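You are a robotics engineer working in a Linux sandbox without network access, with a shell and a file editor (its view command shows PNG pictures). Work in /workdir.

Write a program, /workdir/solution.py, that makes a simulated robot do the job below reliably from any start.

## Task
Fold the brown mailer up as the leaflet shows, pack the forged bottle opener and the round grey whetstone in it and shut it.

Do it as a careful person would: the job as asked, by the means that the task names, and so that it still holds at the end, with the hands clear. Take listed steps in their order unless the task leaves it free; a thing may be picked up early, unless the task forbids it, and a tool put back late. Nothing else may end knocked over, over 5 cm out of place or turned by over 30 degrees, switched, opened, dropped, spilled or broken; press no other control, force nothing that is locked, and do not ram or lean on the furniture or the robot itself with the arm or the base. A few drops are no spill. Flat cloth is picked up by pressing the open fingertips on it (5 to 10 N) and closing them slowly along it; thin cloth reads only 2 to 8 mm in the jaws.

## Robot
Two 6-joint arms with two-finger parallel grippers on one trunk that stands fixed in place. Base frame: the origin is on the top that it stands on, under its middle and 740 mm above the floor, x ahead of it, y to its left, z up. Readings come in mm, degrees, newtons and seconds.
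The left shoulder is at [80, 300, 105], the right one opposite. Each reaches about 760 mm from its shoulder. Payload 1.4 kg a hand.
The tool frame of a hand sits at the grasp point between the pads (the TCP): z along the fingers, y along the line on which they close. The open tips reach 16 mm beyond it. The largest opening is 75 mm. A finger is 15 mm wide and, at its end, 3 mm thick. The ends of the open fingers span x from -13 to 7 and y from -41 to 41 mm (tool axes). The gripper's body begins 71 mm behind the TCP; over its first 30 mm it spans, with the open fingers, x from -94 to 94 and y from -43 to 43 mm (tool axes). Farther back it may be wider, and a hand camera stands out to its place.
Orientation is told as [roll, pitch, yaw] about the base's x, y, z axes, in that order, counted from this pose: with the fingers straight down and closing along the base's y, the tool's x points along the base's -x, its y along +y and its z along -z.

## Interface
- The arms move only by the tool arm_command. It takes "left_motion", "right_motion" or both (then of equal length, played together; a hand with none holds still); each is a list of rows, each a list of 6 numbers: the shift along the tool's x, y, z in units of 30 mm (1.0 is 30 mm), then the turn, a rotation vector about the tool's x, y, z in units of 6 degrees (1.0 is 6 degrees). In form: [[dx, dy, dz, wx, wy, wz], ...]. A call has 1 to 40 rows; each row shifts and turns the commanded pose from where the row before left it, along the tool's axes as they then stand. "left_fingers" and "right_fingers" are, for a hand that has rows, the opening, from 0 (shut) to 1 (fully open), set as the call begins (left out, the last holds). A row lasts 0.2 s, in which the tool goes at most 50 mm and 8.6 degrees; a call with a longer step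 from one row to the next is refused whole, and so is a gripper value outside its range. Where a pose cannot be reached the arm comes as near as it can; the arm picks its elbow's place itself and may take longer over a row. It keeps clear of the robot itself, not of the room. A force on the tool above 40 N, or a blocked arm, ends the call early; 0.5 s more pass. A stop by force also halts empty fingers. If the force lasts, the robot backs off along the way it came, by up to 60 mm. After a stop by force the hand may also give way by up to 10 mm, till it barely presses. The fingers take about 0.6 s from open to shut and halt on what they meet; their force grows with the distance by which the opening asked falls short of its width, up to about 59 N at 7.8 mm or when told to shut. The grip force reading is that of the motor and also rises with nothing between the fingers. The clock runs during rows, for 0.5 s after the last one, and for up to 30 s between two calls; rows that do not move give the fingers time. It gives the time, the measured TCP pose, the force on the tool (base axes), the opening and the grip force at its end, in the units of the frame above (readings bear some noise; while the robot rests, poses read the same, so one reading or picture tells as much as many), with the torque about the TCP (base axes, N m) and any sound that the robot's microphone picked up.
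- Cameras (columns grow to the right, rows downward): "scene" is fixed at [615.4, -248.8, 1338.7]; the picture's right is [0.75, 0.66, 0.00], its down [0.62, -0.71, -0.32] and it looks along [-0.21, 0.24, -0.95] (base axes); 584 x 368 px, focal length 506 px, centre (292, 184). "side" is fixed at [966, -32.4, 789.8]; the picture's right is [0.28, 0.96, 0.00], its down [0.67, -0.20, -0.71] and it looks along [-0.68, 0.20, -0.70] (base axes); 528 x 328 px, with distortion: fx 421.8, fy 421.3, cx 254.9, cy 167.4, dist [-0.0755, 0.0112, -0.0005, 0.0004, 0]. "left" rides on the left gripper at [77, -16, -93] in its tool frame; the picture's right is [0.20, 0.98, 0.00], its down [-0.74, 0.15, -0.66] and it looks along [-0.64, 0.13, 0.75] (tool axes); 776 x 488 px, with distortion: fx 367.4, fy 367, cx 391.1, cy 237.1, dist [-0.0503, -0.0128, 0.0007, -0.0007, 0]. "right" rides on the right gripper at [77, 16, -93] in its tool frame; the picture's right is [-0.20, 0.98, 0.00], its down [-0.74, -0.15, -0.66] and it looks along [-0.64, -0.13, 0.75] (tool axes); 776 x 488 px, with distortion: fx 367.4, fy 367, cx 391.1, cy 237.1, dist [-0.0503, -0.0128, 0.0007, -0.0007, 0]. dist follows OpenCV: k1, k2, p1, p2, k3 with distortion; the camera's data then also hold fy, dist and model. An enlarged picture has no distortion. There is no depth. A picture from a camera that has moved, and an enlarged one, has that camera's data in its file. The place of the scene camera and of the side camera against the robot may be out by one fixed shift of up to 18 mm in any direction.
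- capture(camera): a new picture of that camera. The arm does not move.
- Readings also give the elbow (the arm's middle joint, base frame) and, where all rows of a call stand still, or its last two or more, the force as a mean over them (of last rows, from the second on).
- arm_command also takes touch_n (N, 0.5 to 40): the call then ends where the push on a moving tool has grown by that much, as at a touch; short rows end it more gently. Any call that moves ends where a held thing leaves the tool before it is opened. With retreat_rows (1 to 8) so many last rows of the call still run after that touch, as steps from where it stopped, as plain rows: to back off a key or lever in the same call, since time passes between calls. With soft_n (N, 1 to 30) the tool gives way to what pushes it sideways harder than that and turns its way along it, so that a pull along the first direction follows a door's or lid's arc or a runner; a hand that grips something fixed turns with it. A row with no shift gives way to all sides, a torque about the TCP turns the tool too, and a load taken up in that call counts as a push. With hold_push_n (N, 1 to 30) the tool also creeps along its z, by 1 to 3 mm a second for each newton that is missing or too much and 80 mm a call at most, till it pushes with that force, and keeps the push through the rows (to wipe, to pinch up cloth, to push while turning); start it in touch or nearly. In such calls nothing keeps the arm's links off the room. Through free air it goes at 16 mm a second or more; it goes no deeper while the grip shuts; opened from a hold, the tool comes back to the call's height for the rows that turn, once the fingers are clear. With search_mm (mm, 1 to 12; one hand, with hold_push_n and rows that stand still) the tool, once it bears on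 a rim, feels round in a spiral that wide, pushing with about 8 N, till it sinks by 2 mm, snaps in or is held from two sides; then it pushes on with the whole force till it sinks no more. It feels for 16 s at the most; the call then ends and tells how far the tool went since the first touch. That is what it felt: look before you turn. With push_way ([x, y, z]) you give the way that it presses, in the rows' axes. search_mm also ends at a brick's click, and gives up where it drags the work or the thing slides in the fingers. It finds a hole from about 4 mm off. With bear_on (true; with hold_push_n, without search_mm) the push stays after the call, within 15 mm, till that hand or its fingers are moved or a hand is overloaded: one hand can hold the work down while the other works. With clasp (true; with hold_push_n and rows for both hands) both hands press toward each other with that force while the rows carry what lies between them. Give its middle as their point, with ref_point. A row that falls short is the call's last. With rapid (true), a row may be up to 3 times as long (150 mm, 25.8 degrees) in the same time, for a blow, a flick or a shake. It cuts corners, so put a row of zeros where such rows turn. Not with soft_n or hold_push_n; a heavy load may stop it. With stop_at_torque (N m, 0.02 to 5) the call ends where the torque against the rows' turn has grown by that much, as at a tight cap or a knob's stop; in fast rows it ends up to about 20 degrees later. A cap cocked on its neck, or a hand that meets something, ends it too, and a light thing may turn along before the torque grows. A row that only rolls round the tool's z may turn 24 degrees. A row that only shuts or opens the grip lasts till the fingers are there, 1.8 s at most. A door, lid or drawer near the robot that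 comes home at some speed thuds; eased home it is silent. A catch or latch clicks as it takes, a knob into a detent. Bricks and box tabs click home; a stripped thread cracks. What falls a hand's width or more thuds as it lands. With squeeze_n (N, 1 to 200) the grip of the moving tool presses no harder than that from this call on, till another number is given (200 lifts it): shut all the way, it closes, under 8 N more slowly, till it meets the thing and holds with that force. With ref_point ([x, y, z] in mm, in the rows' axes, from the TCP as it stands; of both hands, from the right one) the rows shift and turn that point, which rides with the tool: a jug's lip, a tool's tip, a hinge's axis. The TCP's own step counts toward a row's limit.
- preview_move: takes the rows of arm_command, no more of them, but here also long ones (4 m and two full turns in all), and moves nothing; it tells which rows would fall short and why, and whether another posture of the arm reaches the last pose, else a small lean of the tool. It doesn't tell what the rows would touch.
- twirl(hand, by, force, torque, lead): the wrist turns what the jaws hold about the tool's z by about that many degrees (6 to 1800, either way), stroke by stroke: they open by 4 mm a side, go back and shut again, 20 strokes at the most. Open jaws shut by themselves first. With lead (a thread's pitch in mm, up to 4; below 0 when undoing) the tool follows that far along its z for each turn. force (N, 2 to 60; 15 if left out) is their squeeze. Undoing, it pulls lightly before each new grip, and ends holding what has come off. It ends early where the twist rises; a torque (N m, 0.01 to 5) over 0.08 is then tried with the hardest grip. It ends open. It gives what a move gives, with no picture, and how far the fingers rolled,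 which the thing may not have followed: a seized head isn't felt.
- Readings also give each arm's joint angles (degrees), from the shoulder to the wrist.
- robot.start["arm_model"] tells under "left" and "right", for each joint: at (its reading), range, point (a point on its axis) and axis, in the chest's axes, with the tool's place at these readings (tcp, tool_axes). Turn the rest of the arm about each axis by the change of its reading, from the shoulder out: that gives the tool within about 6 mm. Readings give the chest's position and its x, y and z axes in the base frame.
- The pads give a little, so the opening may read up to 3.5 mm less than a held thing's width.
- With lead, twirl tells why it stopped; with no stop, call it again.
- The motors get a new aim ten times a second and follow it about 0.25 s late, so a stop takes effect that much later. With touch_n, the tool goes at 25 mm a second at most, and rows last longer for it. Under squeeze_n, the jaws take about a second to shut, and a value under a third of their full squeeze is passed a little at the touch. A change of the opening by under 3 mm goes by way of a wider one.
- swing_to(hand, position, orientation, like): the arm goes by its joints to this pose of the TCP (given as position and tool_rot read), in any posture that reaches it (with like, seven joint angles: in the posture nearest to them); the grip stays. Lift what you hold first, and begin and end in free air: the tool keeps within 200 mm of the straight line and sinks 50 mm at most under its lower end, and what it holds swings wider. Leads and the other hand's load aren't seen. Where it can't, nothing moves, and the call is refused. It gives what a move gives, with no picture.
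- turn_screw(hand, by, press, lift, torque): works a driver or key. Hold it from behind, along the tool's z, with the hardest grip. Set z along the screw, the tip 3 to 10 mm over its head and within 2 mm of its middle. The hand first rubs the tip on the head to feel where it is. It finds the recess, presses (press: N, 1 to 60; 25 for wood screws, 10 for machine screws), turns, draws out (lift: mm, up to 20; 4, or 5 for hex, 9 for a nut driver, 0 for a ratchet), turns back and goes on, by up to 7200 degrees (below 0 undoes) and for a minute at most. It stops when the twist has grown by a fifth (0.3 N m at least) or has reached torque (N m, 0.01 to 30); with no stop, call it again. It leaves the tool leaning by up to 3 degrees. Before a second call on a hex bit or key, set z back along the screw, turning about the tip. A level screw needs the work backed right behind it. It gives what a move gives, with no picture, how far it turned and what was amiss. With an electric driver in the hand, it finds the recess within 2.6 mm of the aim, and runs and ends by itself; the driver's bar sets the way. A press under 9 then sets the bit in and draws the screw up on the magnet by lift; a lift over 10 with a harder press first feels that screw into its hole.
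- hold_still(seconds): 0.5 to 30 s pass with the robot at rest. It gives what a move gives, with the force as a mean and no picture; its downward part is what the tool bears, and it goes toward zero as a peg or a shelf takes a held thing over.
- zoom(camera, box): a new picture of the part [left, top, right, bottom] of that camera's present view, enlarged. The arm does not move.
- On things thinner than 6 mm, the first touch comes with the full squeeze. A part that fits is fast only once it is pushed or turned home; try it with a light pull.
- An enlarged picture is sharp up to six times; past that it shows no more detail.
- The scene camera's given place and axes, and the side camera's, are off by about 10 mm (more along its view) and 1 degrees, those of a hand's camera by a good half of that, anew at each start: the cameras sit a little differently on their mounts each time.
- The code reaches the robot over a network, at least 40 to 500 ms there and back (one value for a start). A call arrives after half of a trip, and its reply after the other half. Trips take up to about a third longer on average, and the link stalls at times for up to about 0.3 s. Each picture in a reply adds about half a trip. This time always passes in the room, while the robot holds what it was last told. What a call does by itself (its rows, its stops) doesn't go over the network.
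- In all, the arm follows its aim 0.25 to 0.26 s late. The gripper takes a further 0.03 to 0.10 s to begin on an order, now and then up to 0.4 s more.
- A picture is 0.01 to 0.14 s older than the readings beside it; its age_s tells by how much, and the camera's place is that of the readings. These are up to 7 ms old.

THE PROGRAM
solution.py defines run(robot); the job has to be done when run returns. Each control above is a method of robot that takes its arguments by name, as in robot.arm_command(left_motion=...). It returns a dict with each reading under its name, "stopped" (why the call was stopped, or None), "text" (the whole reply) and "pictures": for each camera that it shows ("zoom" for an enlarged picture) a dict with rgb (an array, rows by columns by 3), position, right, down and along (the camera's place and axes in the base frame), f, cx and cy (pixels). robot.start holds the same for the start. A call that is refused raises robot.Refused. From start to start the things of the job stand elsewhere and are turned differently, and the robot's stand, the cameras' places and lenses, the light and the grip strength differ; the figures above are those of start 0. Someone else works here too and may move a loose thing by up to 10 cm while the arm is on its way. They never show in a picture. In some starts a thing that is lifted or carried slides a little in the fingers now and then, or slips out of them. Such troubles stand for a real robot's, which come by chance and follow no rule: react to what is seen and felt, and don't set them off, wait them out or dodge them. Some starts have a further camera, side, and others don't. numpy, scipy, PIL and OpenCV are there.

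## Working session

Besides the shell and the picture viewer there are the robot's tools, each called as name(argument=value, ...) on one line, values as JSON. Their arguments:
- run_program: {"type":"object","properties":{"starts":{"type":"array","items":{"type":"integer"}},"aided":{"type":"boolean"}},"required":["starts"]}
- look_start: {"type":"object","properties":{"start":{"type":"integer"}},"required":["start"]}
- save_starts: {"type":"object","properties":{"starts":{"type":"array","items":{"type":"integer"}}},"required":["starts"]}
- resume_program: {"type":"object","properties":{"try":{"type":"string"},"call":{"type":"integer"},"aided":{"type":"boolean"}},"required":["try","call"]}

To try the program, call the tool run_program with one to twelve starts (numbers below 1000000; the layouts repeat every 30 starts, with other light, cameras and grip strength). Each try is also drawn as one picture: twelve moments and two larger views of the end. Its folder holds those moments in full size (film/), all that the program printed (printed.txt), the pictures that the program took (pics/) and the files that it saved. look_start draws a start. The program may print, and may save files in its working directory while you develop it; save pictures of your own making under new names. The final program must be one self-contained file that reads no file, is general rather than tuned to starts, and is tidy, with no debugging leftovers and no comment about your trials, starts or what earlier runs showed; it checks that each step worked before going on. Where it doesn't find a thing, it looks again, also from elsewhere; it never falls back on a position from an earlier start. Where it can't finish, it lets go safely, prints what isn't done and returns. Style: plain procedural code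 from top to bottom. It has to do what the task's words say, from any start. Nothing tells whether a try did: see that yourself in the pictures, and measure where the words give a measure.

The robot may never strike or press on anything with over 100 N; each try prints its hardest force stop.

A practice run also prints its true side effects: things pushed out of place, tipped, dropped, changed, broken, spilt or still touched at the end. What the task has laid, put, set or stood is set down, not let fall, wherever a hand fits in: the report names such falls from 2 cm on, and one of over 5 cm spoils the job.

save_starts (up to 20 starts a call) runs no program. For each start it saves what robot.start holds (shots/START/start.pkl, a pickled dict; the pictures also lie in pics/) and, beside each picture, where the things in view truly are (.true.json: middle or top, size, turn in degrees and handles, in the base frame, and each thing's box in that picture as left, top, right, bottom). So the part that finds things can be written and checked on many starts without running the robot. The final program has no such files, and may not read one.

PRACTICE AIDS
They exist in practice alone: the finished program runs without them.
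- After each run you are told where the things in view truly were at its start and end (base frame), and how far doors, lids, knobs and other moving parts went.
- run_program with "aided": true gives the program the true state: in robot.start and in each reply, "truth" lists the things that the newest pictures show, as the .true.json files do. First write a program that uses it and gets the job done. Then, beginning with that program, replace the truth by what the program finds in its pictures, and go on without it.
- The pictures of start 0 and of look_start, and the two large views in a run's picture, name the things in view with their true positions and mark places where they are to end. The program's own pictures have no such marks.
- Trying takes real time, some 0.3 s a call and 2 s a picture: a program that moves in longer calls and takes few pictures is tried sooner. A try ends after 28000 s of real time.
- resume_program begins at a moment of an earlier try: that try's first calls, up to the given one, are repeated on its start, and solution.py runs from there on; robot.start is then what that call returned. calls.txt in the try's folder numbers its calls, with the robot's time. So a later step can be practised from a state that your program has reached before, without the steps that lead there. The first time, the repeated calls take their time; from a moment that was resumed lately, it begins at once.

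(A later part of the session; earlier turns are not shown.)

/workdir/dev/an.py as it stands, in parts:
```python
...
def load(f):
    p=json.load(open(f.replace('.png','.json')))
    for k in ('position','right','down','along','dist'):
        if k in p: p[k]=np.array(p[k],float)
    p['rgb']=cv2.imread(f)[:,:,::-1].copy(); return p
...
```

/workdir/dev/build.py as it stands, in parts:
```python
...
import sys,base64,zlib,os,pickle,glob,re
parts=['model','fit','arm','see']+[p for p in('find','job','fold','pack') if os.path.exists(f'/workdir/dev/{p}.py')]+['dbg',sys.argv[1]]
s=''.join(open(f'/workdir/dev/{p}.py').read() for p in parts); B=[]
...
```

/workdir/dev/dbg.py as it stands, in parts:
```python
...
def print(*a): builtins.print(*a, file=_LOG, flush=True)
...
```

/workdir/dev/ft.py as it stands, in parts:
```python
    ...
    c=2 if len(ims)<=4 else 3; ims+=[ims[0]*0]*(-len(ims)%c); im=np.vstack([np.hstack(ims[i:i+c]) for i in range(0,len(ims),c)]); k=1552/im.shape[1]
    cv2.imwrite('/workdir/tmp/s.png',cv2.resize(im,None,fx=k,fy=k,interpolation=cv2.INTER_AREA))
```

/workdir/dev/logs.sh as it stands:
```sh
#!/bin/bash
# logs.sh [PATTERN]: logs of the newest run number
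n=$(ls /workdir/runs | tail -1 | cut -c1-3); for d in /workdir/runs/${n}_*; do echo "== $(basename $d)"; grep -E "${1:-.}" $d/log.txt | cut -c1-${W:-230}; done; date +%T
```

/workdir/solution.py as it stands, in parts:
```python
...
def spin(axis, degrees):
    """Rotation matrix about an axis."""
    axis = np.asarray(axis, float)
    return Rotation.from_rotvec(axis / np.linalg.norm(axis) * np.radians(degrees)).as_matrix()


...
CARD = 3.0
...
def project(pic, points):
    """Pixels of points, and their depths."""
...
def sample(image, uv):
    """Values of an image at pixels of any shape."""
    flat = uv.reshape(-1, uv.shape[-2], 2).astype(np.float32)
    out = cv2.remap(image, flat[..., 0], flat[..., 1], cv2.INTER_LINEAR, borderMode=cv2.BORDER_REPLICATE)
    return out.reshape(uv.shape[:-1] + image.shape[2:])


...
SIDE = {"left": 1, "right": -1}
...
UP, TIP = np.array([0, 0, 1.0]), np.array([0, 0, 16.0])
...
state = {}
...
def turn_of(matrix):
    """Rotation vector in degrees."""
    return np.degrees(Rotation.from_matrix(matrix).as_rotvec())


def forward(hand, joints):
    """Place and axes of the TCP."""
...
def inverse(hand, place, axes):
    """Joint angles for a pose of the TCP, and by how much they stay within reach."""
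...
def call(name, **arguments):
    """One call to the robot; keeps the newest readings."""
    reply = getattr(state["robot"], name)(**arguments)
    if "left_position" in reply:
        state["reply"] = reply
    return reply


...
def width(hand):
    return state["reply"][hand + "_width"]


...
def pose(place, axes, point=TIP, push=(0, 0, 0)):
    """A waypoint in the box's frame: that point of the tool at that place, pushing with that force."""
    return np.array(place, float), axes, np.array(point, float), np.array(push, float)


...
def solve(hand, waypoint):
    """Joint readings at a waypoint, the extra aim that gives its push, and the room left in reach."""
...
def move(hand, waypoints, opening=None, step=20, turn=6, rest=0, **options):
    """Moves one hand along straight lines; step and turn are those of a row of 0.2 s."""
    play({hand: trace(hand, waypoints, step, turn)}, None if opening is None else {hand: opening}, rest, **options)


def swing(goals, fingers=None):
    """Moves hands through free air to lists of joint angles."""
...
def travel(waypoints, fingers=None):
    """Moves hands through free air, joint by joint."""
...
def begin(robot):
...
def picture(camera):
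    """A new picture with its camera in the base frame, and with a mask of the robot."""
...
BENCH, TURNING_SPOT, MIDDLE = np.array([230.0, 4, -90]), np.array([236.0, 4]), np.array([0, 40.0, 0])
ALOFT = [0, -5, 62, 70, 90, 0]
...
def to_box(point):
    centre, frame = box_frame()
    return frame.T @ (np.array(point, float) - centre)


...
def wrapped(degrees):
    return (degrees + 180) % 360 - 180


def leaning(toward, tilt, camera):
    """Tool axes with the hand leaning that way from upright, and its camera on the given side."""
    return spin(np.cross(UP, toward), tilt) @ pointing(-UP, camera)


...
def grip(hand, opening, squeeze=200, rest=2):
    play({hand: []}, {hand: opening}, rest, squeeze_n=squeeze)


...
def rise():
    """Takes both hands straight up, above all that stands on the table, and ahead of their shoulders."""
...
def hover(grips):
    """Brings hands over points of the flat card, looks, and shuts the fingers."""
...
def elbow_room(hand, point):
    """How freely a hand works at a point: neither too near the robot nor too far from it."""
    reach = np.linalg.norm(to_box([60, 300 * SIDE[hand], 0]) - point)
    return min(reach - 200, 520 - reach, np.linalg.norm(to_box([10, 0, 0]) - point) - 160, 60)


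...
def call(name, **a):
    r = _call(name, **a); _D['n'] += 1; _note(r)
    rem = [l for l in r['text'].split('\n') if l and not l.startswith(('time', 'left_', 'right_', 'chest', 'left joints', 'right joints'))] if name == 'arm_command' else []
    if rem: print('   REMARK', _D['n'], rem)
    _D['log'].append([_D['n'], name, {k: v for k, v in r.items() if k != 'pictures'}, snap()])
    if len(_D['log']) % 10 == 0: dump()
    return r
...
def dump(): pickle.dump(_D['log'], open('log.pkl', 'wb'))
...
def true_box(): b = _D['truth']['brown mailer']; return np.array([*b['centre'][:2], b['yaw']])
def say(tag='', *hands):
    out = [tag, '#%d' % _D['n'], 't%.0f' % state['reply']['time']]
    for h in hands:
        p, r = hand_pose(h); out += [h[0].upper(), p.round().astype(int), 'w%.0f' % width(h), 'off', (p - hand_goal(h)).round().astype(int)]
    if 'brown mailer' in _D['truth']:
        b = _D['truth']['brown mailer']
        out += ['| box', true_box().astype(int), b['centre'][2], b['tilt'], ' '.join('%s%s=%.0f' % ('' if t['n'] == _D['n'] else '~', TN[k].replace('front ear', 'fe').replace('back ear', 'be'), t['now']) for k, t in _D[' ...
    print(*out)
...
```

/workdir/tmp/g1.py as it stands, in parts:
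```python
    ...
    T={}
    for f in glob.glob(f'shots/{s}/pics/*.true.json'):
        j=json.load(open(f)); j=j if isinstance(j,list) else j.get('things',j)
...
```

```bash
cd /workdir; cat > tmp/op.py <<'E'
import sys,json,glob,os,cv2,numpy as np
sys.path.insert(0,'dev'); from util import *
best={}
for f in glob.glob('shots/*/pics/*.true.json')+glob.glob('runs/*/pics/*.true.json'):
    j=json.load(open(f)); j=j if isinstance(j,list) else j.get('things',j)
    for t in j:
        if 'opener' in t['name'] or 'stone' in t['name']:
            b=t.get('box') or t.get('picture_box') or [v for k,v in t.items() if 'box' in k][0]
            best.setdefault(t['name'],[]).append(((b[2]-b[0])*(b[3]-b[1]),f,b,t))
out=[]
for n,L in best.items():
    L.sort(key=lambda x:-x[0])
    for a,f,b,t in L[:4]:
        im=cv2.imread(f.replace('.true.json','.png')); c=np.array([b[0]+b[2],b[1]+b[3]])/2; h=max(b[2]-b[0],b[3]-b[1])*.7
        M=np.array([[150/h,0,150-c[0]*150/h],[0,150/h,150-c[1]*150/h]]); out.append(cv2.warpAffine(im,M,(300,300),flags=cv2.INTER_CUBIC)); print(f,b,t['centre'],t['yaw'])
cv2.imwrite('tmp/s.png',np.vstack([np.hstack(out[:4]),np.hstack(out[4:])]))
E
python3 tmp/op.py; grep -n "preview_move" dev/e14.py | head -3; cat dev/ll.sh
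```

```text
9:    return state['robot'].preview_move(**A)['text']
#!/bin/bash
# lid-phase logs without the tray's folds
W=400 /workdir/dev/logs.sh "$@" | sed -E 's/ ~?(outer|top|inner|fe|be|front|back).?=[-0-9]+( |$)/ /g; s/ ~?(outer|top|inner|fe|be|front|back).?=[-0-9]+( |$)/ /g; s/ ~?(outer|top|inner|fe|be|front).?=[-0-9]+//g; s/ ~[a-z]+[-+]?=[-0-9]+//g; s/ +/ /g' | cut -c1-200Traceback (most recent call last):
  File "/workdir/tmp/op.py", line 8, in <module>
    b=t.get('box') or t.get('picture_box') or [v for k,v in t.items() if 'box' in k][0]
                                              ~~~~~~~~~~~~~~~~~~~~~~~~~~~~~~~~~~~~~~^^^
IndexError: list index out of range
```

View /workdir/tmp/s.png

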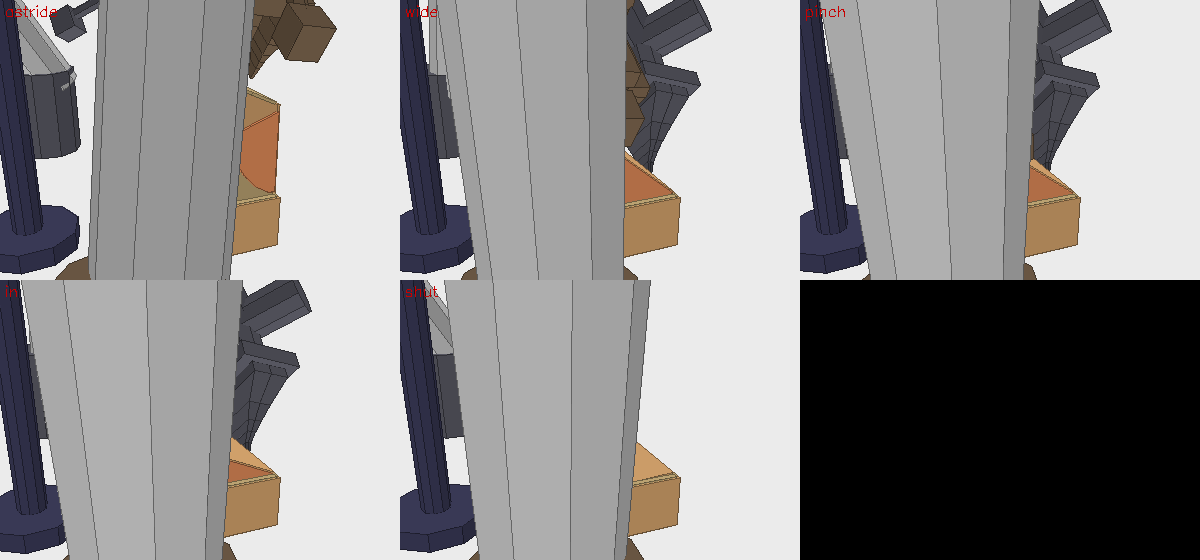

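```bash
cd /workdir; cat > dev/carry.py <<'E'


# The two things to pack, and for each the jaws' opening round it and the widths at which they hold it.
OPENER, STONE = "bottle opener", "whetstone"
JAWS = {OPENER: (40, 6, 24), STONE: (75, 48, 59)}


def foot(hand):
    return np.array([60.0, 300 * SIDE[hand]])


def bearing(way):
    return np.degrees(np.arctan2(way[1], way[0]))


def on_table(place, heading, tilt, side=0.0, z=2.0, push=0.0):
    """Fingertips at a place of the base frame; the hand leans toward that heading, where its camera is, and aside."""
    toward = spin(UP, heading - state["belief"][2]) @ X
    return pose(to_box([*place[:2], z]), spin(toward, side) @ leaning(toward, tilt, toward), push=-push * UP)


def body_room(hand, waypoint):
    """Roughly how far a hand keeps from the robot's post and feet."""
    place, axes = forward(hand, solve(hand, waypoint)[0])
    points = place + np.array([[x, y, z] for x, w, z in ((0, 25, 16), (-50, 35, -35), (-94, 43, -80), (104, 25, -105), (-44, 35, -190)) for y in (-w, w)]) @ axes.T
    post = np.linalg.norm(points[:, :2] - [10, 0], axis=1) - np.where(points[:, 2] < 70, 62, 30)
    feet = [np.linalg.norm(np.maximum(np.abs(points[:, :2] - foot(h)) - [0, 45] * (points[:, 2:] < 50), 0), axis=1) - 75 for h in SIDE]
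    return min(post.min(), np.min(feet))


def way_is_clear(hand, waypoints):
    """Asks the robot whether the arm gets through these waypoints without meeting itself."""
    rows, (p, r), q = [], state["aim"][hand], state["goal"][hand]
    for goal in (solve(hand, waypoint)[0] for waypoint in waypoints):
        count = min(int(np.abs(goal - q).max() / 8) + 1, 40 // len(waypoints))
        for t in np.arange(1, count + 1) / count:
            p1, r1 = forward(hand, q + t * (goal - q))
            rows.append([float(v) for v in np.r_[r.T @ (p1 - p) / 30, turn_of(r.T @ r1) / 6]])
            p, r = p1, r1
        q = goal
    return "fall short" not in call("preview_move", **{hand + "_motion": rows})["text"]


def grasps(name, hands):
    """Ways to take a thing, the best first: hand, shift along the opener, heading, tilt and lean aside."""
    x, y, yaw = state["things"][name]
    rated = []
    for hand in hands:
        home = bearing(foot(hand) - [x, y])
        if name == STONE:
            ways = [(0, home + turn, 0) for turn in (0, -25, 25, -50, 50, -80, 80)]
        else:
            ways = [(shift, yaw + turn, side) for shift in (0, -20, 15) for turn in (0, 180) for side in (0, -10, 10, -20, 20, -30, 30)]
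        for shift, heading, side in ways:
            for tilt in (25, 17, 32, 8, 37, 42, -4):
                stations = [grasp_pose(name, (hand, shift, heading, tilt, side), z) for z in (2, 36)]
                room = min(solve(hand, waypoint)[2] for waypoint in stations)
                if room > 2:
                    cost = abs(tilt - 25) + 1.5 * abs(side) + abs(shift) / 2 + abs(wrapped(heading - home)) / 20
                    cost += 20 * (y * SIDE[hand] < 0) - 2 * min(room, 10) - 1.5 * min(body_room(hand, stations[0]), 30)
                    rated.append((cost, (hand, shift, heading, tilt, side)))
    return [grasp for _, grasp in sorted(rated)]


def grasp_pose(name, grasp, z):
    x, y, yaw = state["things"][name]
    _, shift, heading, tilt, side = grasp
    place = [x, y, 0] + spin(UP, yaw) @ X * shift - spin(UP, heading) @ X * 7 * np.tan(np.radians(tilt))
    return on_table(place, heading, tilt, side, z)


def viewpoint(hand, place, z=120):
    """Where a hand's camera sees a place on the table well."""
    home = bearing(foot(hand) - place[:2])
    reach = np.linalg.norm(foot(hand) - place[:2])
    return on_table(foot(hand) - (spin(UP, home) @ X)[:2] * np.clip(reach - 110, 250, 470), home, 6 if reach > 330 else -12, z=z)
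E
cat > dev/e29.py <<'E'
def truth_things():
    for n,k in ((OPENER,'forged bottle opener'),(STONE,'round grey whetstone')):
        t=_D['truth'].get(k)
        if t: state['things'][n]=np.array([*t['centre'][:2],t['yaw']])
def keep(h,tag):
    pic=picture(h); truth_things(); pickle.dump((tag,h,{k:v for k,v in pic.items()},dict(state['things']),width(h)),open('view_%03d.pkl'%_D['n'],'wb'))
def trial():
    state['things']={}
    state['belief'][:3]=true_box(); state['spread'][:3,:3]=np.diag([12,12,3])**2
    rise(); keep('scene','scene') if 0 else None
    pic=picture('scene'); truth_things(); pickle.dump(('scene','scene',dict(pic),dict(state['things']),0),open('view_%03d.pkl'%_D['n'],'wb'))
    for hand in SIDE:
        options=[np.array([x,y,CARD]) for x in (-75,0,75) for y in (-85,-20,40,90,160)]
        p=max(options,key=lambda p:elbow_room(hand,p)-np.linalg.norm(p-MIDDLE)/4)
        if elbow_room(hand,p)>0:
            hover({hand:p}); swing({hand:[ALOFT]})
    print(state['calibrated'])
    for name in (OPENER,STONE):
        G=grasps(name,SIDE); n=0
        for g in G[:40]:
            n+=1
            if way_is_clear(g[0],[grasp_pose(name,g,z) for z in (40,0)]): break
        else: print('no grasp',name,len(G)); continue
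        h=g[0]; print(name,state['things'][name],'grasp',n,h,np.round(g[1:]),'room',round(body_room(h,grasp_pose(name,g,2))))
        v=viewpoint(h,state['things'][name])
        if solve(h,v)[2]>0 and way_is_clear(h,[v]): travel({h:[v]},{h:75}); keep(h,name+' far')
        else: print('no viewpoint')
        travel({h:[grasp_pose(name,g,40)]},{h:75}); keep(h,name+' near')
        move(h,[grasp_pose(name,g,40)],JAWS[name][0]); move(h,[grasp_pose(name,g,2)],step=8); say('down',h)
        grip(h,0); move(h,[grasp_pose(name,g,36)],step=8); say('up',h); before=dict(state['things']); keep(h,name+' held'); print(_D['truth'].get('forged bottle opener' if name==OPENER else 'round grey whetstone'))
        state['things']=before
        move(h,[grasp_pose(name,g,2)],step=8); grip(h,JAWS[name][0]); move(h,[grasp_pose(name,g,40)],step=12); swing({h:[ALOFT]})
E
sed -i "s/for p in('find','job','fold','pack')/for p in('find','job','fold','carry','pack')/" dev/build.py; python3 dev/build.py e29; cd tmp; python3 - <<'E'
import time
exec(open('/workdir/solution.py').read())
import pickle
class R: start=pickle.load(open('/workdir/shots/14/start.pkl','rb'))
begin(R); state['belief'][:3]=[400,70,26]
for o,s in (((61,-53,45),(652,276,0)),((209,-138,3),(703,391,0)),((20,-147,89),(24,115,0)),((-6,-162,-120),(62,95,0))):
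    state['things']={OPENER:np.array(o,float),STONE:np.array(s,float)}
    for n in (OPENER,STONE):
        t=time.time(); G=grasps(n,SIDE); builtins.print(n,len(G),round(time.time()-t,1),[(g[0][0],*map(round,g[1:]),round(body_room(g[0],grasp_pose(n,g,2)))) for g in G[:3]])
E
```

```text
bottle opener 292 0.3 [('r', 15, 225, 25, 0, -11), ('r', 0, 225, 25, 0, -16), ('r', 0, 225, 32, 0, -13)]
whetstone 7 0.0 [('l', 0, 178, 32, 0, 368), ('l', 0, 178, 37, 0, 366), ('l', 0, 153, 37, 0, 372)]
bottle opener 284 0.3 [('r', 0, 183, 25, 0, 55), ('r', 15, 183, 25, 0, 57), ('r', 0, 183, 17, 0, 56)]
whetstone 0 0.0 []
bottle opener 273 0.3 [('r', 15, 269, -4, 0, -1), ('r', 15, 269, -4, 10, 7), ('l', 0, 89, 8, 0, -3)]
whetstone 98 0.1 [('l', 0, 129, 32, 0, 32), ('l', 0, 159, 32, 0, 29), ('l', 0, -1, 32, 0, 29)]
bottle opener 298 0.3 [('r', -20, -120, 25, 0, 31), ('r', 0, -120, 25, 0, 19), ('r', -20, -120, 17, 0, 29)]
whetstone 98 0.1 [('l', 0, 41, 32, 0, 33), ('l', 0, 171, 25, 0, 25), ('l', 0, 41, 37, 0, 34)]
```

```bash
cd /workdir/tmp; python3 - <<'E'
exec(open('/workdir/solution.py').read())
for t in (25,32,37,40,42,45,50,60):
    v=-X; A=leaning(v,t,v); o=[]
    for z in (3,17,36):
        r=400
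        while inverse('left',np.array([60+r,300,z])-A@TIP,A)[1]>1: r+=1
        o.append(r)
    builtins.print(t,o)
for t,roll in ((45,30),(50,45),(55,60),(60,80)):
    A=leaning(-X,t,spin(UP,roll)@-X); r=400
    while inverse('left',np.array([60+r,300,17])-A@TIP,A)[1]>1: r+=1
    builtins.print(t,roll,r,A[2].round(2))
E
```

```text
25 [582, 578, 571]
32 [615, 611, 605]
37 [638, 634, 628]
40 [652, 648, 642]
42 [661, 657, 652]
45 [674, 670, 665]
50 [694, 691, 687]
60 [731, 729, 726]
45 30 675 [-0.6 -0.3 -0.7]
50 45 701 [-0.5 -0.5 -0.6]
55 60 726 [-0.4 -0.7 -0.6]
60 80 750 [-0.1 -0.8 -0.5]
```

```bash
cd /workdir; python3 - <<'E'
s=open('dev/carry.py').read()
s=s.replace("(25, 17, 32, 8, 37, 42, -4)","(25, 17, 32, 8, 37, 42, 46, -4)").replace("for z in (2, 36)]","for z in (0, 25)]")
s=s.replace("""spin(UP, heading) @ X * 7 * np.tan(np.radians(tilt))
    return on_table(place, heading, tilt, side, z)""","""spin(UP, heading) @ X * 4
    return on_table(place, heading, tilt, side, z + max(2, tilt - 37))""")
open('dev/carry.py','w').write(s)
s=open('dev/e29.py').read()
s=s.replace("for z in (40,0)","for z in (25,0)").replace("g,40)","g,25)").replace("g,2)","g,0)").replace("g,36)","g,25)").replace("keep('scene','scene') if 0 else None","")
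open('dev/e29.py','w').write(s)
E
python3 dev/build.py e29
```

```text
(no output)
```

run_program(starts=[19,14,20,4,0,22], aided=true)

```text
start 19: the program ran to its end; ended at 57 s after 37 calls; force stops 0; side effects: none; picture: runs/057_start19/film.png
truly, at the start (base frame, mm): brown mailer middle [313.0, 119.0, 2.0], turned -96.0 degrees; forged bottle opener middle [209.0, -138.0, 9.0], turned 3.0 degrees; brown mailer inside top [317.0, 119.0, 3.0], turned -96.0 degrees; round grey whetstone middle [703.0, 391.0, 9.0], turned -40.0 degrees; brown mailer left inner wall middle [334.0, 311.0, 2.0], turned to 0.0 degrees (shut 90.0, open 0.0); brown mailer left wall top middle [330.0, 279.0, 2.0], turned to 0.0 degrees (shut 90.0, open 0.0); brown mailer left back ear middle [406.0, 227.0, 2.0], turned to 0.0 degrees (shut 90.0, open 0.0); brown mailer left outer wall middle [327.0, 246.0, 2.0], turned to -0.0 degrees (shut 90.0, open 0.0); brown mailer left lid wing middle [486.0, 209.0, 2.0], turned to 0.0 degrees (shut 90.0, open 0.0); brown mailer left front ear middle [246.0, 245.0, 2.0], turned to -0.0 degrees (shut 90.0, open 0.0); brown mailer back wall middle [394.0, 110.0, 2.0], turned to -0.0 degrees (shut 90.0, open 0.0); brown mailer lid middle [474.0, 101.0, 2.0], turned to -0.0 degrees (shut 90.0, open 0.0); brown mailer front wall middle [231.0, 128.0, 2.0], turned to -0.0 degrees (shut 90.0, open 0.0); brown mailer right inner wall middle [291.0, -73.0, 2.0], turned to 0.0 degrees (shut 90.0, open 0.0); brown mailer tuck flap middle [550.0, 93.0, 2.0], turned to -0.0 degrees (shut 90.0, open 0.0); brown mailer right wall top middle [295.0, -41.0, 2.0], turned to 0.0 degrees (shut 90.0, open 0.0)
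truly, at the end (base frame, mm): brown mailer middle [313.0, 119.0, 2.0], turned -96.0 degrees; forged bottle opener middle [207.0, -141.0, 9.0], turned 1.0 degrees; brown mailer inside top [317.0, 119.0, 3.0], turned -96.0 degrees; round grey whetstone middle [697.0, 377.0, 9.0], turned -40.0 degrees; brown mailer left inner wall middle [334.0, 311.0, 2.0], turned to 0.0 degrees (shut 90.0, open 0.0); brown mailer left wall top middle [330.0, 279.0, 2.0], turned to 0.0 degrees (shut 90.0, open 0.0); brown mailer left back ear middle [406.0, 227.0, 2.0], turned to 0.0 degrees (shut 90.0, open 0.0); brown mailer left outer wall middle [327.0, 246.0, 2.0], turned to -0.0 degrees (shut 90.0, open 0.0); brown mailer left lid wing middle [486.0, 209.0, 2.0], turned to 0.0 degrees (shut 90.0, open 0.0); brown mailer left front ear middle [246.0, 245.0, 2.0], turned to -0.0 degrees (shut 90.0, open 0.0); brown mailer back wall middle [394.0, 110.0, 2.0], turned to -0.0 degrees (shut 90.0, open 0.0); brown mailer lid middle [474.0, 101.0, 2.0], turned to -0.0 degrees (shut 90.0, open 0.0); leaflet middle [310.0, 620.0, 133.0], turned 45.0 degrees; brown mailer front wall middle [231.0, 128.0, 2.0], turned to -0.0 degrees (shut 90.0, open 0.0)
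truly, parts that move: brown mailer left inner wall turns from 90 (shut) to 0 (open) degrees: 0 at the start, 0 to 0 on the way, 0 at the end; brown mailer left wall top turns from 90 (shut) to 0 (open) degrees: 0 at the start, 0 to 0 on the way, 0 at the end; brown mailer left back ear turns from 90 (shut) to 0 (open) degrees: 0 at the start, 0 to 0 on the way, 0 at the end; brown mailer left outer wall turns from 90 (shut) to 0 (open) degrees: -0 at the start, -0 to -0 on the way, -0 at the end; brown mailer left lid wing turns from 90 (shut) to 0 (open) degrees: 0 at the start, 0 to 0 on the way, 0 at the end; brown mailer left front ear turns from 90 (shut) to 0 (open) degrees: -0 at the start, -0 to -0 on the way, -0 at the end; brown mailer back wall turns from 90 (shut) to 0 (open) degrees: -0 at the start, -0 to -0 on the way, -0 at the end; brown mailer lid turns from 90 (shut) to 0 (open) degrees: -0 at the start, -0 to -0 on the way, -0 at the end

start 14: the program ran to its end; ended at 23 s after 15 calls; force stops 0; side effects: none; picture: runs/057_start14/film.png
truly, at the start (base frame, mm): brown mailer middle [406.0, 73.0, 2.0], turned 26.0 degrees; forged bottle opener middle [61.0, -53.0, 9.0], turned 45.0 degrees; brown mailer inside top [404.0, 76.0, 3.0], turned 26.0 degrees; round grey whetstone middle [652.0, 276.0, 9.0], turned -3.0 degrees; brown mailer right lid wing middle [433.0, 267.0, 2.0], turned to 0.0 degrees (shut 90.0, open 0.0); brown mailer tuck flap middle [302.0, 288.0, 2.0], turned to -0.0 degrees (shut 90.0, open 0.0); brown mailer lid middle [335.0, 219.0, 2.0], turned to -0.0 degrees (shut 90.0, open 0.0); brown mailer right back ear middle [477.0, 197.0, 2.0], turned to 0.0 degrees (shut 90.0, open 0.0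); brown mailer back wall middle [370.0, 147.0, 2.0], turned to -0.0 degrees (shut 90.0, open 0.0); brown mailer left lid wing middle [238.0, 172.0, 2.0], turned to 0.0 degrees (shut 90.0, open 0.0); brown mailer right outer wall middle [521.0, 128.0, 2.0], turned to -0.0 degrees (shut 90.0, open 0.0); brown mailer right wall top middle [551.0, 143.0, 2.0], turned to 0.0 degrees (shut 90.0, open 0.0); brown mailer right inner wall middle [580.0, 157.0, 2.0], turned to 0.0 degrees (shut 90.0, open 0.0); brown mailer left back ear middle [265.0, 94.0, 2.0], turned to 0.0 degrees (shut 90.0, open 0.0); brown mailer left front ear middle [335.0, -51.0, 2.0], turned to -0.0 degrees (shut 90.0, open 0.0); leaflet middle [396.0, 588.0, 133.0], turned 59.0 degrees
truly, at the end (base frame, mm): brown mailer middle [406.0, 73.0, 2.0], turned 26.0 degrees; forged bottle opener middle [61.0, -53.0, 9.0], turned 45.0 degrees; brown mailer inside top [404.0, 76.0, 3.0], turned 26.0 degrees; round grey whetstone middle [652.0, 276.0, 9.0], turned -3.0 degrees; brown mailer left inner wall middle [232.0, -11.0, 2.0], turned to 0.0 degrees (shut 90.0, open 0.0); brown mailer left wall top middle [261.0, 3.0, 2.0], turned to 0.0 degrees (shut 90.0, open 0.0); brown mailer left outer wall middle [291.0, 17.0, 2.0], turned to -0.0 degrees (shut 90.0, open 0.0); brown mailer left back ear middle [265.0, 94.0, 2.0], turned to 0.0 degrees (shut 90.0, open 0.0); brown mailer left front ear middle [335.0, -51.0, 2.0], turned to -0.0 degrees (shut 90.0, open 0.0); brown mailer left lid wing middle [238.0, 172.0, 2.0], turned to 0.0 degrees (shut 90.0, open 0.0); brown mailer back wall middle [370.0, 147.0, 2.0], turned to -0.0 degrees (shut 90.0, open 0.0); brown mailer front wall middle [442.0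, -1.0, 2.0], turned to -0.0 degrees (shut 90.0, open 0.0); brown mailer lid middle [335.0, 219.0, 2.0], turned to -0.0 degrees (shut 90.0, open 0.0); brown mailer right lid wing middle [433.0, 267.0, 2.0], turned to 0.0 degrees (shut 90.0, open 0.0); brown mailer tuck flap middle [302.0, 288.0, 2.0], turned to -0.0 degrees (shut 90.0, open 0.0); brown mailer right back ear middle [477.0, 197.0, 2.0], turned to 0.0 degrees (shut 90.0, open 0.0)
truly, parts that move: brown mailer right lid wing turns from 90 (shut) to 0 (open) degrees: 0 at the start, 0 to 0 on the way, 0 at the end; brown mailer tuck flap turns from 90 (shut) to 0 (open) degrees: -0 at the start, -0 to -0 on the way, -0 at the end; brown mailer lid turns from 90 (shut) to 0 (open) degrees: -0 at the start, -0 to -0 on the way, -0 at the end; brown mailer right back ear turns from 90 (shut) to 0 (open) degrees: 0 at the start, 0 to 0 on the way, 0 at the end; brown mailer back wall turns from 90 (shut) to 0 (open) degrees: -0 at the start, -0 to -0 on the way, -0 at the end; brown mailer left lid wing turns from 90 (shut) to 0 (open) degrees: 0 at the start, 0 to 0 on the way, 0 at the end; brown mailer right outer wall turns from 90 (shut) to 0 (open) degrees: -0 at the start, -0 to -0 on the way, -0 at the end; brown mailer right wall top turns from 90 (shut) to 0 (open) degrees: 0 at the start, 0 to 0 on the way, 0 at the end

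start 20: the program ran to its end; ended at 65 s after 50 calls; force stops 0; side effects: none; picture: runs/057_start20/film.png
truly, at the start (base frame, mm): brown mailer middle [213.0, 68.0, 2.0], turned 165.0 degrees; forged bottle opener middle [20.0, -147.0, 9.0], turned 89.0 degrees; brown mailer inside top [212.0, 64.0, 3.0], turned 165.0 degrees; round grey whetstone middle [482.0, 346.0, 9.0], turned -72.0 degrees; brown mailer left front ear middle [347.0, 116.0, 2.0], turned to -0.0 degrees (shut 90.0, open 0.0); brown mailer left lid wing middle [276.0, -117.0, 2.0], turned to 0.0 degrees (shut 90.0, open 0.0); brown mailer front wall middle [233.0, 147.0, 2.0], turned to -0.0 degrees (shut 90.0, open 0.0); brown mailer left outer wall middle [336.0, 35.0, 2.0], turned to -0.0 degrees (shut 90.0, open 0.0); brown mailer left wall top middle [368.0, 27.0, 2.0], turned to 0.0 degrees (shut 90.0, open 0.0); leaflet middle [238.0, 552.0, 133.0], turned 47.0 degrees; brown mailer left back ear middle [306.0, -40.0, 2.0], turned to 0.0 degrees (shut 90.0, open 0.0); brown mailer left inner wall middle [399.0, 19.0, 2.0], turned to 0.0 degrees (shut 90.0, open 0.0); brown mailer tuck flap middle [152.0, -164.0, 2.0], turned to -0.0 degrees (shut 90.0, open 0.0); brown mailer right front ear middle [119.0, 175.0, 2.0], turned to -0.0 degrees (shut 90.0, open 0.0); brown mailer lid middle [172.0, -90.0, 2.0], turned to -0.0 degrees (shut 90.0, open 0.0); brown mailer back wall middle [192.0, -12.0, 2.0], turned to -0.0 degrees (shut 90.0, open 0.0)
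truly, at the end (base frame, mm): brown mailer middle [213.0, 68.0, 2.0], turned 165.0 degrees; forged bottle opener middle [21.0, -146.0, 9.0], turned 87.0 degrees; brown mailer inside top [212.0, 64.0, 3.0], turned 165.0 degrees; round grey whetstone middle [480.0, 341.0, 9.0], turned -73.0 degrees; leaflet middle [238.0, 552.0, 133.0], turned 47.0 degrees; brown mailer left front ear middle [347.0, 116.0, 2.0], turned to -0.0 degrees (shut 90.0, open 0.0); brown mailer left lid wing middle [276.0, -117.0, 2.0], turned to 0.0 degrees (shut 90.0, open 0.0); brown mailer front wall middle [233.0, 147.0, 2.0], turned to -0.0 degrees (shut 90.0, open 0.0)
truly, parts that move: brown mailer left front ear turns from 90 (shut) to 0 (open) degrees: -0 at the start, -0 to -0 on the way, -0 at the end; brown mailer left lid wing turns from 90 (shut) to 0 (open) degrees: 0 at the start, 0 to 0 on the way, 0 at the end; brown mailer front wall turns from 90 (shut) to 0 (open) degrees: -0 at the start, -0 to -0 on the way, -0 at the end; brown mailer left outer wall turns from 90 (shut) to 0 (open) degrees: -0 at the start, -0 to -0 on the way, -0 at the end; brown mailer left wall top turns from 90 (shut) to 0 (open) degrees: 0 at the start, 0 to 0 on the way, 0 at the end; brown mailer left back ear turns from 90 (shut) to 0 (open) degrees: 0 at the start, 0 to 0 on the way, 0 at the end; brown mailer left inner wall turns from 90 (shut) to 0 (open) degrees: 0 at the start, 0 to 0 on the way, 0 at the end; brown mailer tuck flap turns from 90 (shut) to 0 (open) degrees: -0 at the start, -0 to -0 on the way, -0 at the end

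start 4: the program ran to its end; ended at 63 s after 37 calls; force stops 0; side effects: none; picture: runs/057_start4/film.png
truly, at the start (base frame, mm): brown mailer middle [171.0, -89.0, 2.0], turned 83.0 degrees; forged bottle opener middle [152.0, -447.0, 9.0], turned 9.0 degrees; brown mailer inside top [167.0, -88.0, 3.0], turned 83.0 degrees; round grey whetstone middle [24.0, 115.0, 9.0], turned 121.0 degrees; brown mailer left front ear middle [237.0, -216.0, 2.0], turned to -0.0 degrees (shut 90.0, open 0.0); brown mailer front wall middle [252.0, -99.0, 2.0], turned to -0.0 degrees (shut 90.0, open 0.0); brown mailer left inner wall middle [148.0, -281.0, 2.0], turned to 0.0 degrees (shut 90.0, open 0.0); brown mailer left wall top middle [152.0, -249.0, 2.0], turned to 0.0 degrees (shut 90.0, open 0.0); brown mailer left outer wall middle [156.0, -216.0, 2.0], turned to -0.0 degrees (shut 90.0, open 0.0); brown mailer right inner wall middle [194.0, 103.0, 2.0], turned to 0.0 degrees (shut 90.0, open 0.0); brown mailer right wall top middle [191.0, 71.0, 2.0], turned to 0.0 degrees (shut 90.0, open 0.0); brown mailer right front ear middle [265.0, 18.0, 2.0], turned to -0.0 degrees (shut 90.0, open 0.0); brown mailer right outer wall middle [187.0, 38.0, 2.0], turned to -0.0 degrees (shut 90.0, open 0.0); brown mailer left back ear middle [77.0, -196.0, 2.0], turned to 0.0 degrees (shut 90.0, open 0.0); brown mailer back wall middle [90.0, -79.0, 2.0], turned to -0.0 degrees (shut 90.0, open 0.0); brown mailer right back ear middle [105.0, 38.0, 2.0], turned to 0.0 degrees (shut 90.0, open 0.0)
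truly, at the end (base frame, mm): brown mailer middle [171.0, -89.0, 2.0], turned 83.0 degrees; forged bottle opener middle [149.0, -438.0, 9.0], turned 10.0 degrees; brown mailer inside top [167.0, -88.0, 3.0], turned 83.0 degrees; round grey whetstone middle [25.0, 119.0, 9.0], turned 121.0 degrees; brown mailer left front ear middle [237.0, -216.0, 2.0], turned to -0.0 degrees (shut 90.0, open 0.0); brown mailer front wall middle [252.0, -99.0, 2.0], turned to -0.0 degrees (shut 90.0, open 0.0); brown mailer left inner wall middle [148.0, -281.0, 2.0], turned to 0.0 degrees (shut 90.0, open 0.0); brown mailer left wall top middle [152.0, -249.0, 2.0], turned to 0.0 degrees (shut 90.0, open 0.0); brown mailer left outer wall middle [156.0, -216.0, 2.0], turned to -0.0 degrees (shut 90.0, open 0.0)
truly, parts that move: brown mailer left front ear turns from 90 (shut) to 0 (open) degrees: -0 at the start, -0 to -0 on the way, -0 at the end; brown mailer front wall turns from 90 (shut) to 0 (open) degrees: -0 at the start, -0 to -0 on the way, -0 at the end; brown mailer left inner wall turns from 90 (shut) to 0 (open) degrees: 0 at the start, 0 to 0 on the way, 0 at the end; brown mailer left wall top turns from 90 (shut) to 0 (open) degrees: 0 at the start, 0 to 0 on the way, 0 at the end; brown mailer left outer wall turns from 90 (shut) to 0 (open) degrees: -0 at the start, -0 to -0 on the way, -0 at the end; brown mailer right inner wall turns from 90 (shut) to 0 (open) degrees: 0 at the start, 0 to 0 on the way, 0 at the end; brown mailer right wall top turns from 90 (shut) to 0 (open) degrees: 0 at the start, 0 to 0 on the way, 0 at the end; brown mailer right front ear turns from 90 (shut) to 0 (open) degrees: -0 at the start, -0 to -0 on the way, -0 at the end

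start 0: the program ran to its end; ended at 63 s after 40 calls; force stops 0; side effects: none; picture: runs/057_start0/film.png
truly, at the start (base frame, mm): brown mailer middle [356.0, 37.0, 2.0], turned 20.0 degrees; forged bottle opener middle [63.0, -116.0, 9.0], turned -3.0 degrees; brown mailer inside top [355.0, 40.0, 3.0], turned 20.0 degrees; round grey whetstone middle [494.0, 295.0, 9.0], turned 43.0 degrees; brown mailer right lid wing middle [402.0, 227.0, 2.0], turned to 0.0 degrees (shut 90.0, open 0.0); brown mailer tuck flap middle [274.0, 261.0, 2.0], turned to -0.0 degrees (shut 90.0, open 0.0); brown mailer lid middle [300.0, 189.0, 2.0], turned to -0.0 degrees (shut 90.0, open 0.0); brown mailer right back ear middle [439.0, 153.0, 2.0], turned to 0.0 degrees (shut 90.0, open 0.0); brown mailer back wall middle [328.0, 114.0, 2.0], turned to -0.0 degrees (shut 90.0, open 0.0); leaflet middle [288.0, 508.0, 133.0], turned 28.0 degrees; brown mailer right outer wall middle [476.0, 81.0, 2.0], turned to -0.0 degrees (shut 90.0, open 0.0); brown mailer right wall top middle [507.0, 92.0, 2.0], turned to 0.0 degrees (shut 90.0, open 0.0); brown mailer right inner wall middle [538.0, 103.0, 2.0], turned to 0.0 degrees (shut 90.0, open 0.0); brown mailer left lid wing middle [198.0, 152.0, 2.0], turned to 0.0 degrees (shut 90.0, open 0.0); brown mailer left front ear middle [274.0, -80.0, 2.0], turned to -0.0 degrees (shut 90.0, open 0.0); brown mailer front wall middle [385.0, -40.0, 2.0], turned to -0.0 degrees (shut 90.0, open 0.0)
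truly, at the end (base frame, mm): brown mailer middle [356.0, 37.0, 2.0], turned 20.0 degrees; forged bottle opener middle [62.0, -117.0, 9.0], turned -5.0 degrees; brown mailer inside top [355.0, 40.0, 3.0], turned 20.0 degrees; round grey whetstone middle [492.0, 288.0, 9.0], turned 42.0 degrees; leaflet middle [288.0, 508.0, 133.0], turned 28.0 degrees; brown mailer right lid wing middle [402.0, 227.0, 2.0], turned to 0.0 degrees (shut 90.0, open 0.0); brown mailer tuck flap middle [274.0, 261.0, 2.0], turned to -0.0 degrees (shut 90.0, open 0.0); brown mailer lid middle [300.0, 189.0, 2.0], turned to -0.0 degrees (shut 90.0, open 0.0); brown mailer right back ear middle [439.0, 153.0, 2.0], turned to 0.0 degrees (shut 90.0, open 0.0); brown mailer back wall middle [328.0, 114.0, 2.0], turned to -0.0 degrees (shut 90.0, open 0.0); brown mailer right outer wall middle [476.0, 81.0, 2.0], turned to -0.0 degrees (shut 90.0, open 0.0); brown mailer right wall top middle [507.0, 92.0, 2.0], turned to 0.0 degrees (shut 90.0, open 0.0); brown mailer left lid wing middle [198.0, 152.0, 2.0], turned to 0.0 degrees (shut 90.0, open 0.0); brown mailer right inner wall middle [538.0, 103.0, 2.0], turned to 0.0 degrees (shut 90.0, open 0.0)
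truly, parts that move: brown mailer right lid wing turns from 90 (shut) to 0 (open) degrees: 0 at the start, 0 to 0 on the way, 0 at the end; brown mailer tuck flap turns from 90 (shut) to 0 (open) degrees: -0 at the start, -0 to -0 on the way, -0 at the end; brown mailer lid turns from 90 (shut) to 0 (open) degrees: -0 at the start, -0 to -0 on the way, -0 at the end; brown mailer right back ear turns from 90 (shut) to 0 (open) degrees: 0 at the start, 0 to 0 on the way, 0 at the end; brown mailer back wall turns from 90 (shut) to 0 (open) degrees: -0 at the start, -0 to -0 on the way, -0 at the end; brown mailer right outer wall turns from 90 (shut) to 0 (open) degrees: -0 at the start, -0 to -0 on the way, -0 at the end; brown mailer right wall top turns from 90 (shut) to 0 (open) degrees: 0 at the start, 0 to 0 on the way, 0 at the end; brown mailer right inner wall turns from 90 (shut) to 0 (open) degrees: 0 at the start, 0 to 0 on the way, 0 at the end

start 22: the program ran to its end; ended at 70 s after 43 calls; force stops 0; side effects: none; picture: runs/057_start22/film.png
truly, at the start (base frame, mm): brown mailer middle [405.0, 160.0, 2.0], turned 46.0 degrees; forged bottle opener middle [181.0, -115.0, 9.0], turned -111.0 degrees; brown mailer inside top [402.0, 163.0, 3.0], turned 46.0 degrees; round grey whetstone middle [496.0, 382.0, 9.0], turned 129.0 degrees; brown mailer right back ear middle [430.0, 301.0, 2.0], turned to 0.0 degrees (shut 90.0, open 0.0); brown mailer right lid wing middle [364.0, 351.0, 2.0], turned to 0.0 degrees (shut 90.0, open 0.0); brown mailer back wall middle [346.0, 217.0, 2.0], turned to -0.0 degrees (shut 90.0, open 0.0); brown mailer right outer wall middle [494.0, 251.0, 2.0], turned to -0.0 degrees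 (shut 90.0, open 0.0); brown mailer lid middle [289.0, 274.0, 2.0], turned to -0.0 degrees (shut 90.0, open 0.0); brown mailer right wall top middle [517.0, 275.0, 2.0], turned to 0.0 degrees (shut 90.0, open 0.0); brown mailer right inner wall middle [540.0, 298.0, 2.0], turned to 0.0 degrees (shut 90.0, open 0.0); brown mailer tuck flap middle [234.0, 327.0, 2.0], turned to -0.0 degrees (shut 90.0, open 0.0); brown mailer right front ear middle [545.0, 188.0, 2.0], turned to -0.0 degrees (shut 90.0, open 0.0); brown mailer front wall middle [463.0, 103.0, 2.0], turned to -0.0 degrees (shut 90.0, open 0.0); brown mailer left lid wing middle [212.0, 196.0, 2.0], turned to 0.0 degrees (shut 90.0, open 0.0); brown mailer left back ear middle [265.0, 132.0, 2.0], turned to 0.0 degrees (shut 90.0, open 0.0)
truly, at the end (base frame, mm): brown mailer middle [405.0, 160.0, 2.0], turned 46.0 degrees; forged bottle opener middle [182.0, -114.0, 9.0], turned -112.0 degrees; brown mailer inside top [402.0, 163.0, 3.0], turned 46.0 degrees; round grey whetstone middle [493.0, 383.0, 9.0], turned 129.0 degrees; brown mailer right back ear middle [430.0, 301.0, 2.0], turned to 0.0 degrees (shut 90.0, open 0.0); brown mailer right lid wing middle [364.0, 351.0, 2.0], turned to 0.0 degrees (shut 90.0, open 0.0); brown mailer back wall middle [346.0, 217.0, 2.0], turned to -0.0 degrees (shut 90.0, open 0.0); brown mailer lid middle [289.0, 274.0, 2.0], turned to -0.0 degrees (shut 90.0, open 0.0); brown mailer right outer wall middle [494.0, 251.0, 2.0], turned to -0.0 degrees (shut 90.0, open 0.0); brown mailer right wall top middle [517.0, 275.0, 2.0], turned to 0.0 degrees (shut 90.0, open 0.0); leaflet middle [284.0, 556.0, 133.0], turned 30.0 degrees; brown mailer right inner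 wall middle [540.0, 298.0, 2.0], turned to 0.0 degrees (shut 90.0, open 0.0); brown mailer tuck flap middle [234.0, 327.0, 2.0], turned to -0.0 degrees (shut 90.0, open 0.0); brown mailer right front ear middle [545.0, 188.0, 2.0], turned to -0.0 degrees (shut 90.0, open 0.0); brown mailer left lid wing middle [212.0, 196.0, 2.0], turned to 0.0 degrees (shut 90.0, open 0.0); brown mailer front wall middle [463.0, 103.0, 2.0], turned to -0.0 degrees (shut 90.0, open 0.0)
truly, parts that move: brown mailer right back ear turns from 90 (shut) to 0 (open) degrees: 0 at the start, 0 to 0 on the way, 0 at the end; brown mailer right lid wing turns from 90 (shut) to 0 (open) degrees: 0 at the start, 0 to 0 on the way, 0 at the end; brown mailer back wall turns from 90 (shut) to 0 (open) degrees: -0 at the start, -0 to -0 on the way, -0 at the end; brown mailer right outer wall turns from 90 (shut) to 0 (open) degrees: -0 at the start, -0 to -0 on the way, -0 at the end; brown mailer lid turns from 90 (shut) to 0 (open) degrees: -0 at the start, -0 to -0 on the way, -0 at the end; brown mailer right wall top turns from 90 (shut) to 0 (open) degrees: 0 at the start, 0 to 0 on the way, 0 at the end; brown mailer right inner wall turns from 90 (shut) to 0 (open) degrees: 0 at the start, 0 to 0 on the way, 0 at the end; brown mailer tuck flap turns from 90 (shut) to 0 (open) degrees: -0 at the start, -0 to -0 on the way, -0 at the end
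```

```bash
cd /workdir; for d in $(ls -d runs/* | tail -6); do echo == $d; grep -v "^   look" $d/log.txt | sed -E 's/\| box.*//' | cut -c1-200; grep -c FAILED $d/log.txt; done
```

```text
== runs/057_start0
{'left', 'right'}
bottle opener [  63. -116.   -3.] grasp 1 right [ 0. -3. 25.  0.] room 36
no viewpoint
down #18 t32 R [-338  -26    4] w39 off [ 0 -1  2] 
up #20 t35 R [-339  -26   25] w17 off [-2 -2 -2] 
{'name': 'forged bottle opener', 'centre': [62.0, -116.0, 29.0], 'size': [133.0, 42.0, 17.0], 'yaw': -5.0, 'tilt': 1, 'foot_top_z': [20.0, 38.0], 'n': 21}
whetstone [494. 295.  43.] grasp 1 left [  0. 179.  25.   0.] room 218
down #33 t53 L [224 185   1] w75 off [-2  0 -1] 
up #35 t56 L [223 186  23] w54 off [-3  0 -4] 
{'name': 'round grey whetstone', 'centre': [491.0, 290.0, 29.0], 'size': [55.0, 55.0, 17.0], 'yaw': 42.0, 'tilt': 1, 'foot_top_z': [20.0, 38.0], 'n': 36}
0
== runs/057_start14
{'left', 'right'}
bottle opener [ 61. -53.  45.] grasp 1 right [  0. 225.  25.   0.] room -9
no viewpoint
   REMARK 15 ['stops so far: 1', "stopped in row 20 (right hand): the arm was blocked (arm near the robot's body); the commanded pose is now the measured one"]
ial
    travel({h:[grasp_pose(name,g,25)]},{h:75}); keep(h,name+' near')
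    ~~~~~~^^^^^^^^^^^^^^^^^^^^^^^^^^^^^^^^^^^^
  File "solution.py", line 488, in travel
    swing({hand: [q for q, _, _ in way] for hand, way in goals.items()}, fingers)
    ~~~~~^^^^^^^^^^^^^^^^^^^^^^^^^^^^^^^^^^^^^^^^^^^^^^^^^^^^^^^^^^^^^^^^^^^^^^^^
  File "solution.py", line 479, in swing
    play(plans, fingers)
    ~~~~^^^^^^^^^^^^^^^^
  File "solution.py", line 459, in play
    raise Stuck("a move was stopped: %s" % (reply["stopped"] or "out of reach"))
<run_path>.Stuck: a move was stopped: stopped in row 20 (right hand): the arm was blocked (arm near the robot's body); the commanded pose is now the measured one

0
== runs/057_start19
{'left', 'right'}
bottle opener [ 209. -138.    3.] grasp 1 right [  0. 183.  25.   0.] room 49
no viewpoint
down #18 t28 R [268 -85   2] w40 off [1 0 0] 
up #20 t31 R [269 -90  24] w17 off [ 2 -4 -3] 
{'name': 'forged bottle opener', 'centre': [205.0, -142.0, 31.0], 'size': [133.0, 42.0, 17.0], 'yaw': 2.0, 'tilt': 1, 'foot_top_z': [22.0, 40.0], 'n': 21}
whetstone [703. 391. -40.] grasp 1 left [   0. -172.   46.    0.] room 415
no viewpoint
down #30 t46 L [-299  376   18] w75 off [ 0 10  9] 
up #32 t49 L [-297  363   31] w53 off [ 2 -3 -3] 
{'name': 'round grey whetstone', 'centre': [690.0, 376.0, 23.0], 'size': [55.0, 55.0, 17.0], 'yaw': -40.0, 'tilt': 4, 'foot_top_z': [12.0, 34.0], 'n': 33}
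0
== runs/057_start20
{'left', 'right'}
bottle opener [  20. -147.   89.] grasp 11 right [ 15. 269.   8.   0.] room -17
no viewpoint
down #28 t34 R [142 238   2] w40 off [0 4 0] 
up #30 t36 R [140 235  22] w17 off [-2  1 -5] 
{'name': 'forged bottle opener', 'centre': [22.0, -146.0, 28.0], 'size': [133.0, 42.0, 17.0], 'yaw': 88.0, 'tilt': 1, 'foot_top_z': [18.0, 37.0], 'n': 31}
whetstone [482. 346. -72.] grasp 1 left [   0. -174.   25.    0.] room 211
down #43 t54 L [-201 -336    1] w75 off [ 2 -2 -1] 
up #45 t58 L [-201 -331   22] w54 off [ 2  3 -5] 
{'name': 'round grey whetstone', 'centre': [480.0, 340.0, 29.0], 'size': [55.0, 55.0, 17.0], 'yaw': -73.0, 'tilt': 1, 'foot_top_z': [20.0, 38.0], 'n': 46}
0
== runs/057_start22
{'left', 'right'}
bottle opener [ 181. -115. -111.] grasp 1 left [ 0. 69. 25.  0.] room 94
down #21 t36 L [-357  -22    4] w40 off [1 1 2] 
up #23 t39 L [-354  -19   19] w17 off [ 4  3 -8] 
{'name': 'forged bottle opener', 'centre': [181.0, -111.0, 23.0], 'size': [133.0, 42.0, 17.0], 'yaw': -112.0, 'tilt': 1, 'foot_top_z': [13.0, 32.0], 'n': 24}
whetstone [496. 382. 129.] grasp 1 left [   0. -169.   25.    0.] room 227
down #36 t58 L [225  85   1] w75 off [-2 -1 -1] 
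up #38 t62 L [226  89  22] w54 off [-2  3 -5] 
{'name': 'round grey whetstone', 'centre': [493.0, 383.0, 29.0], 'size': [55.0, 55.0, 17.0], 'yaw': 129.0, 'tilt': 1, 'foot_top_z': [20.0, 38.0], 'n': 39}
0
== runs/057_start4
{'left', 'right'}
bottle opener [ 152. -447.    9.] grasp 1 right [  0. 189.  25.   0.] room 52
no viewpoint
down #18 t26 R [-354  -40    5] w40 off [0 1 3] 
up #20 t29 R [-352  -39   26] w16 off [ 2  2 -1] 
{'name': 'forged bottle opener', 'centre': [149.0, -439.0, 29.0], 'size': [133.0, 42.0, 17.0], 'yaw': 11.0, 'tilt': 1, 'foot_top_z': [20.0, 37.0], 'n': 21}
whetstone [ 24. 115. 121.] grasp 1 left [ 0. -1. 25.  0.] room 30
no viewpoint
down #30 t47 L [182 177   5] w74 off [1 1 3] 
up #32 t50 L [181 176  27] w54 off [0 0 0] 
{'name': 'round grey whetstone', 'centre': [23.0, 116.0, 30.0], 'size': [55.0, 55.0, 17.0], 'yaw': 120.0, 'tilt': 0, 'foot_top_z': [21.0, 39.0], 'n': 33}
0
```

```bash
cd /workdir; cat > tmp/v1.py <<'E'
import glob,pickle,os
os.chdir('/workdir/tmp'); exec(open('/workdir/solution.py').read()); print=builtins.print
out=[];raw=[]
for f in sorted(glob.glob('/workdir/runs/057*/view_*.pkl')):
    tag,h,pic,T,w=pickle.load(open(f,'rb'))
    if 'near' not in tag and 'far' not in tag: continue
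    n=OPENER if 'opener' in tag else STONE; x,y,yaw=T[n]
    a,b=np.meshgrid(np.arange(-90,90,.6),np.arange(-45,45,.6)); P=np.stack([a,b,0*a+(9 if n==OPENER else 17)],-1)@spin(UP,yaw).T+[x,y,0]
    uv,_=project(pic,P); im=sample(pic['rgb'],uv)[:,:,::-1].copy(); im=np.clip(im*1.4,0,255).astype(np.uint8)
    for k in range(-80,81,20): cv2.line(im,(int((k+90)/.6),0),(int((k+90)/.6),8+10*(k==0)),(0,255,255))
    cv2.line(im,(0,75),(10,75),(0,255,255)); cv2.putText(im,f.split('start')[1].split('/')[0]+' '+tag[-4:],(4,144),0,.5,(0,255,255),1); out.append((n,im))
    if 'start22' in f: raw.append(cv2.resize(pic['rgb'][:,:,::-1],(300,189),interpolation=cv2.INTER_AREA))
out=[i for n,i in sorted(out,key=lambda t:t[0])]; out+=[out[0]*0]*(-len(out)%4)
cv2.imwrite('s.png',np.vstack([np.hstack(out[i:i+4]) for i in range(0,len(out),4)]+[np.hstack(raw)]))
E
python3 tmp/v1.py
```

```text
(no output)
```

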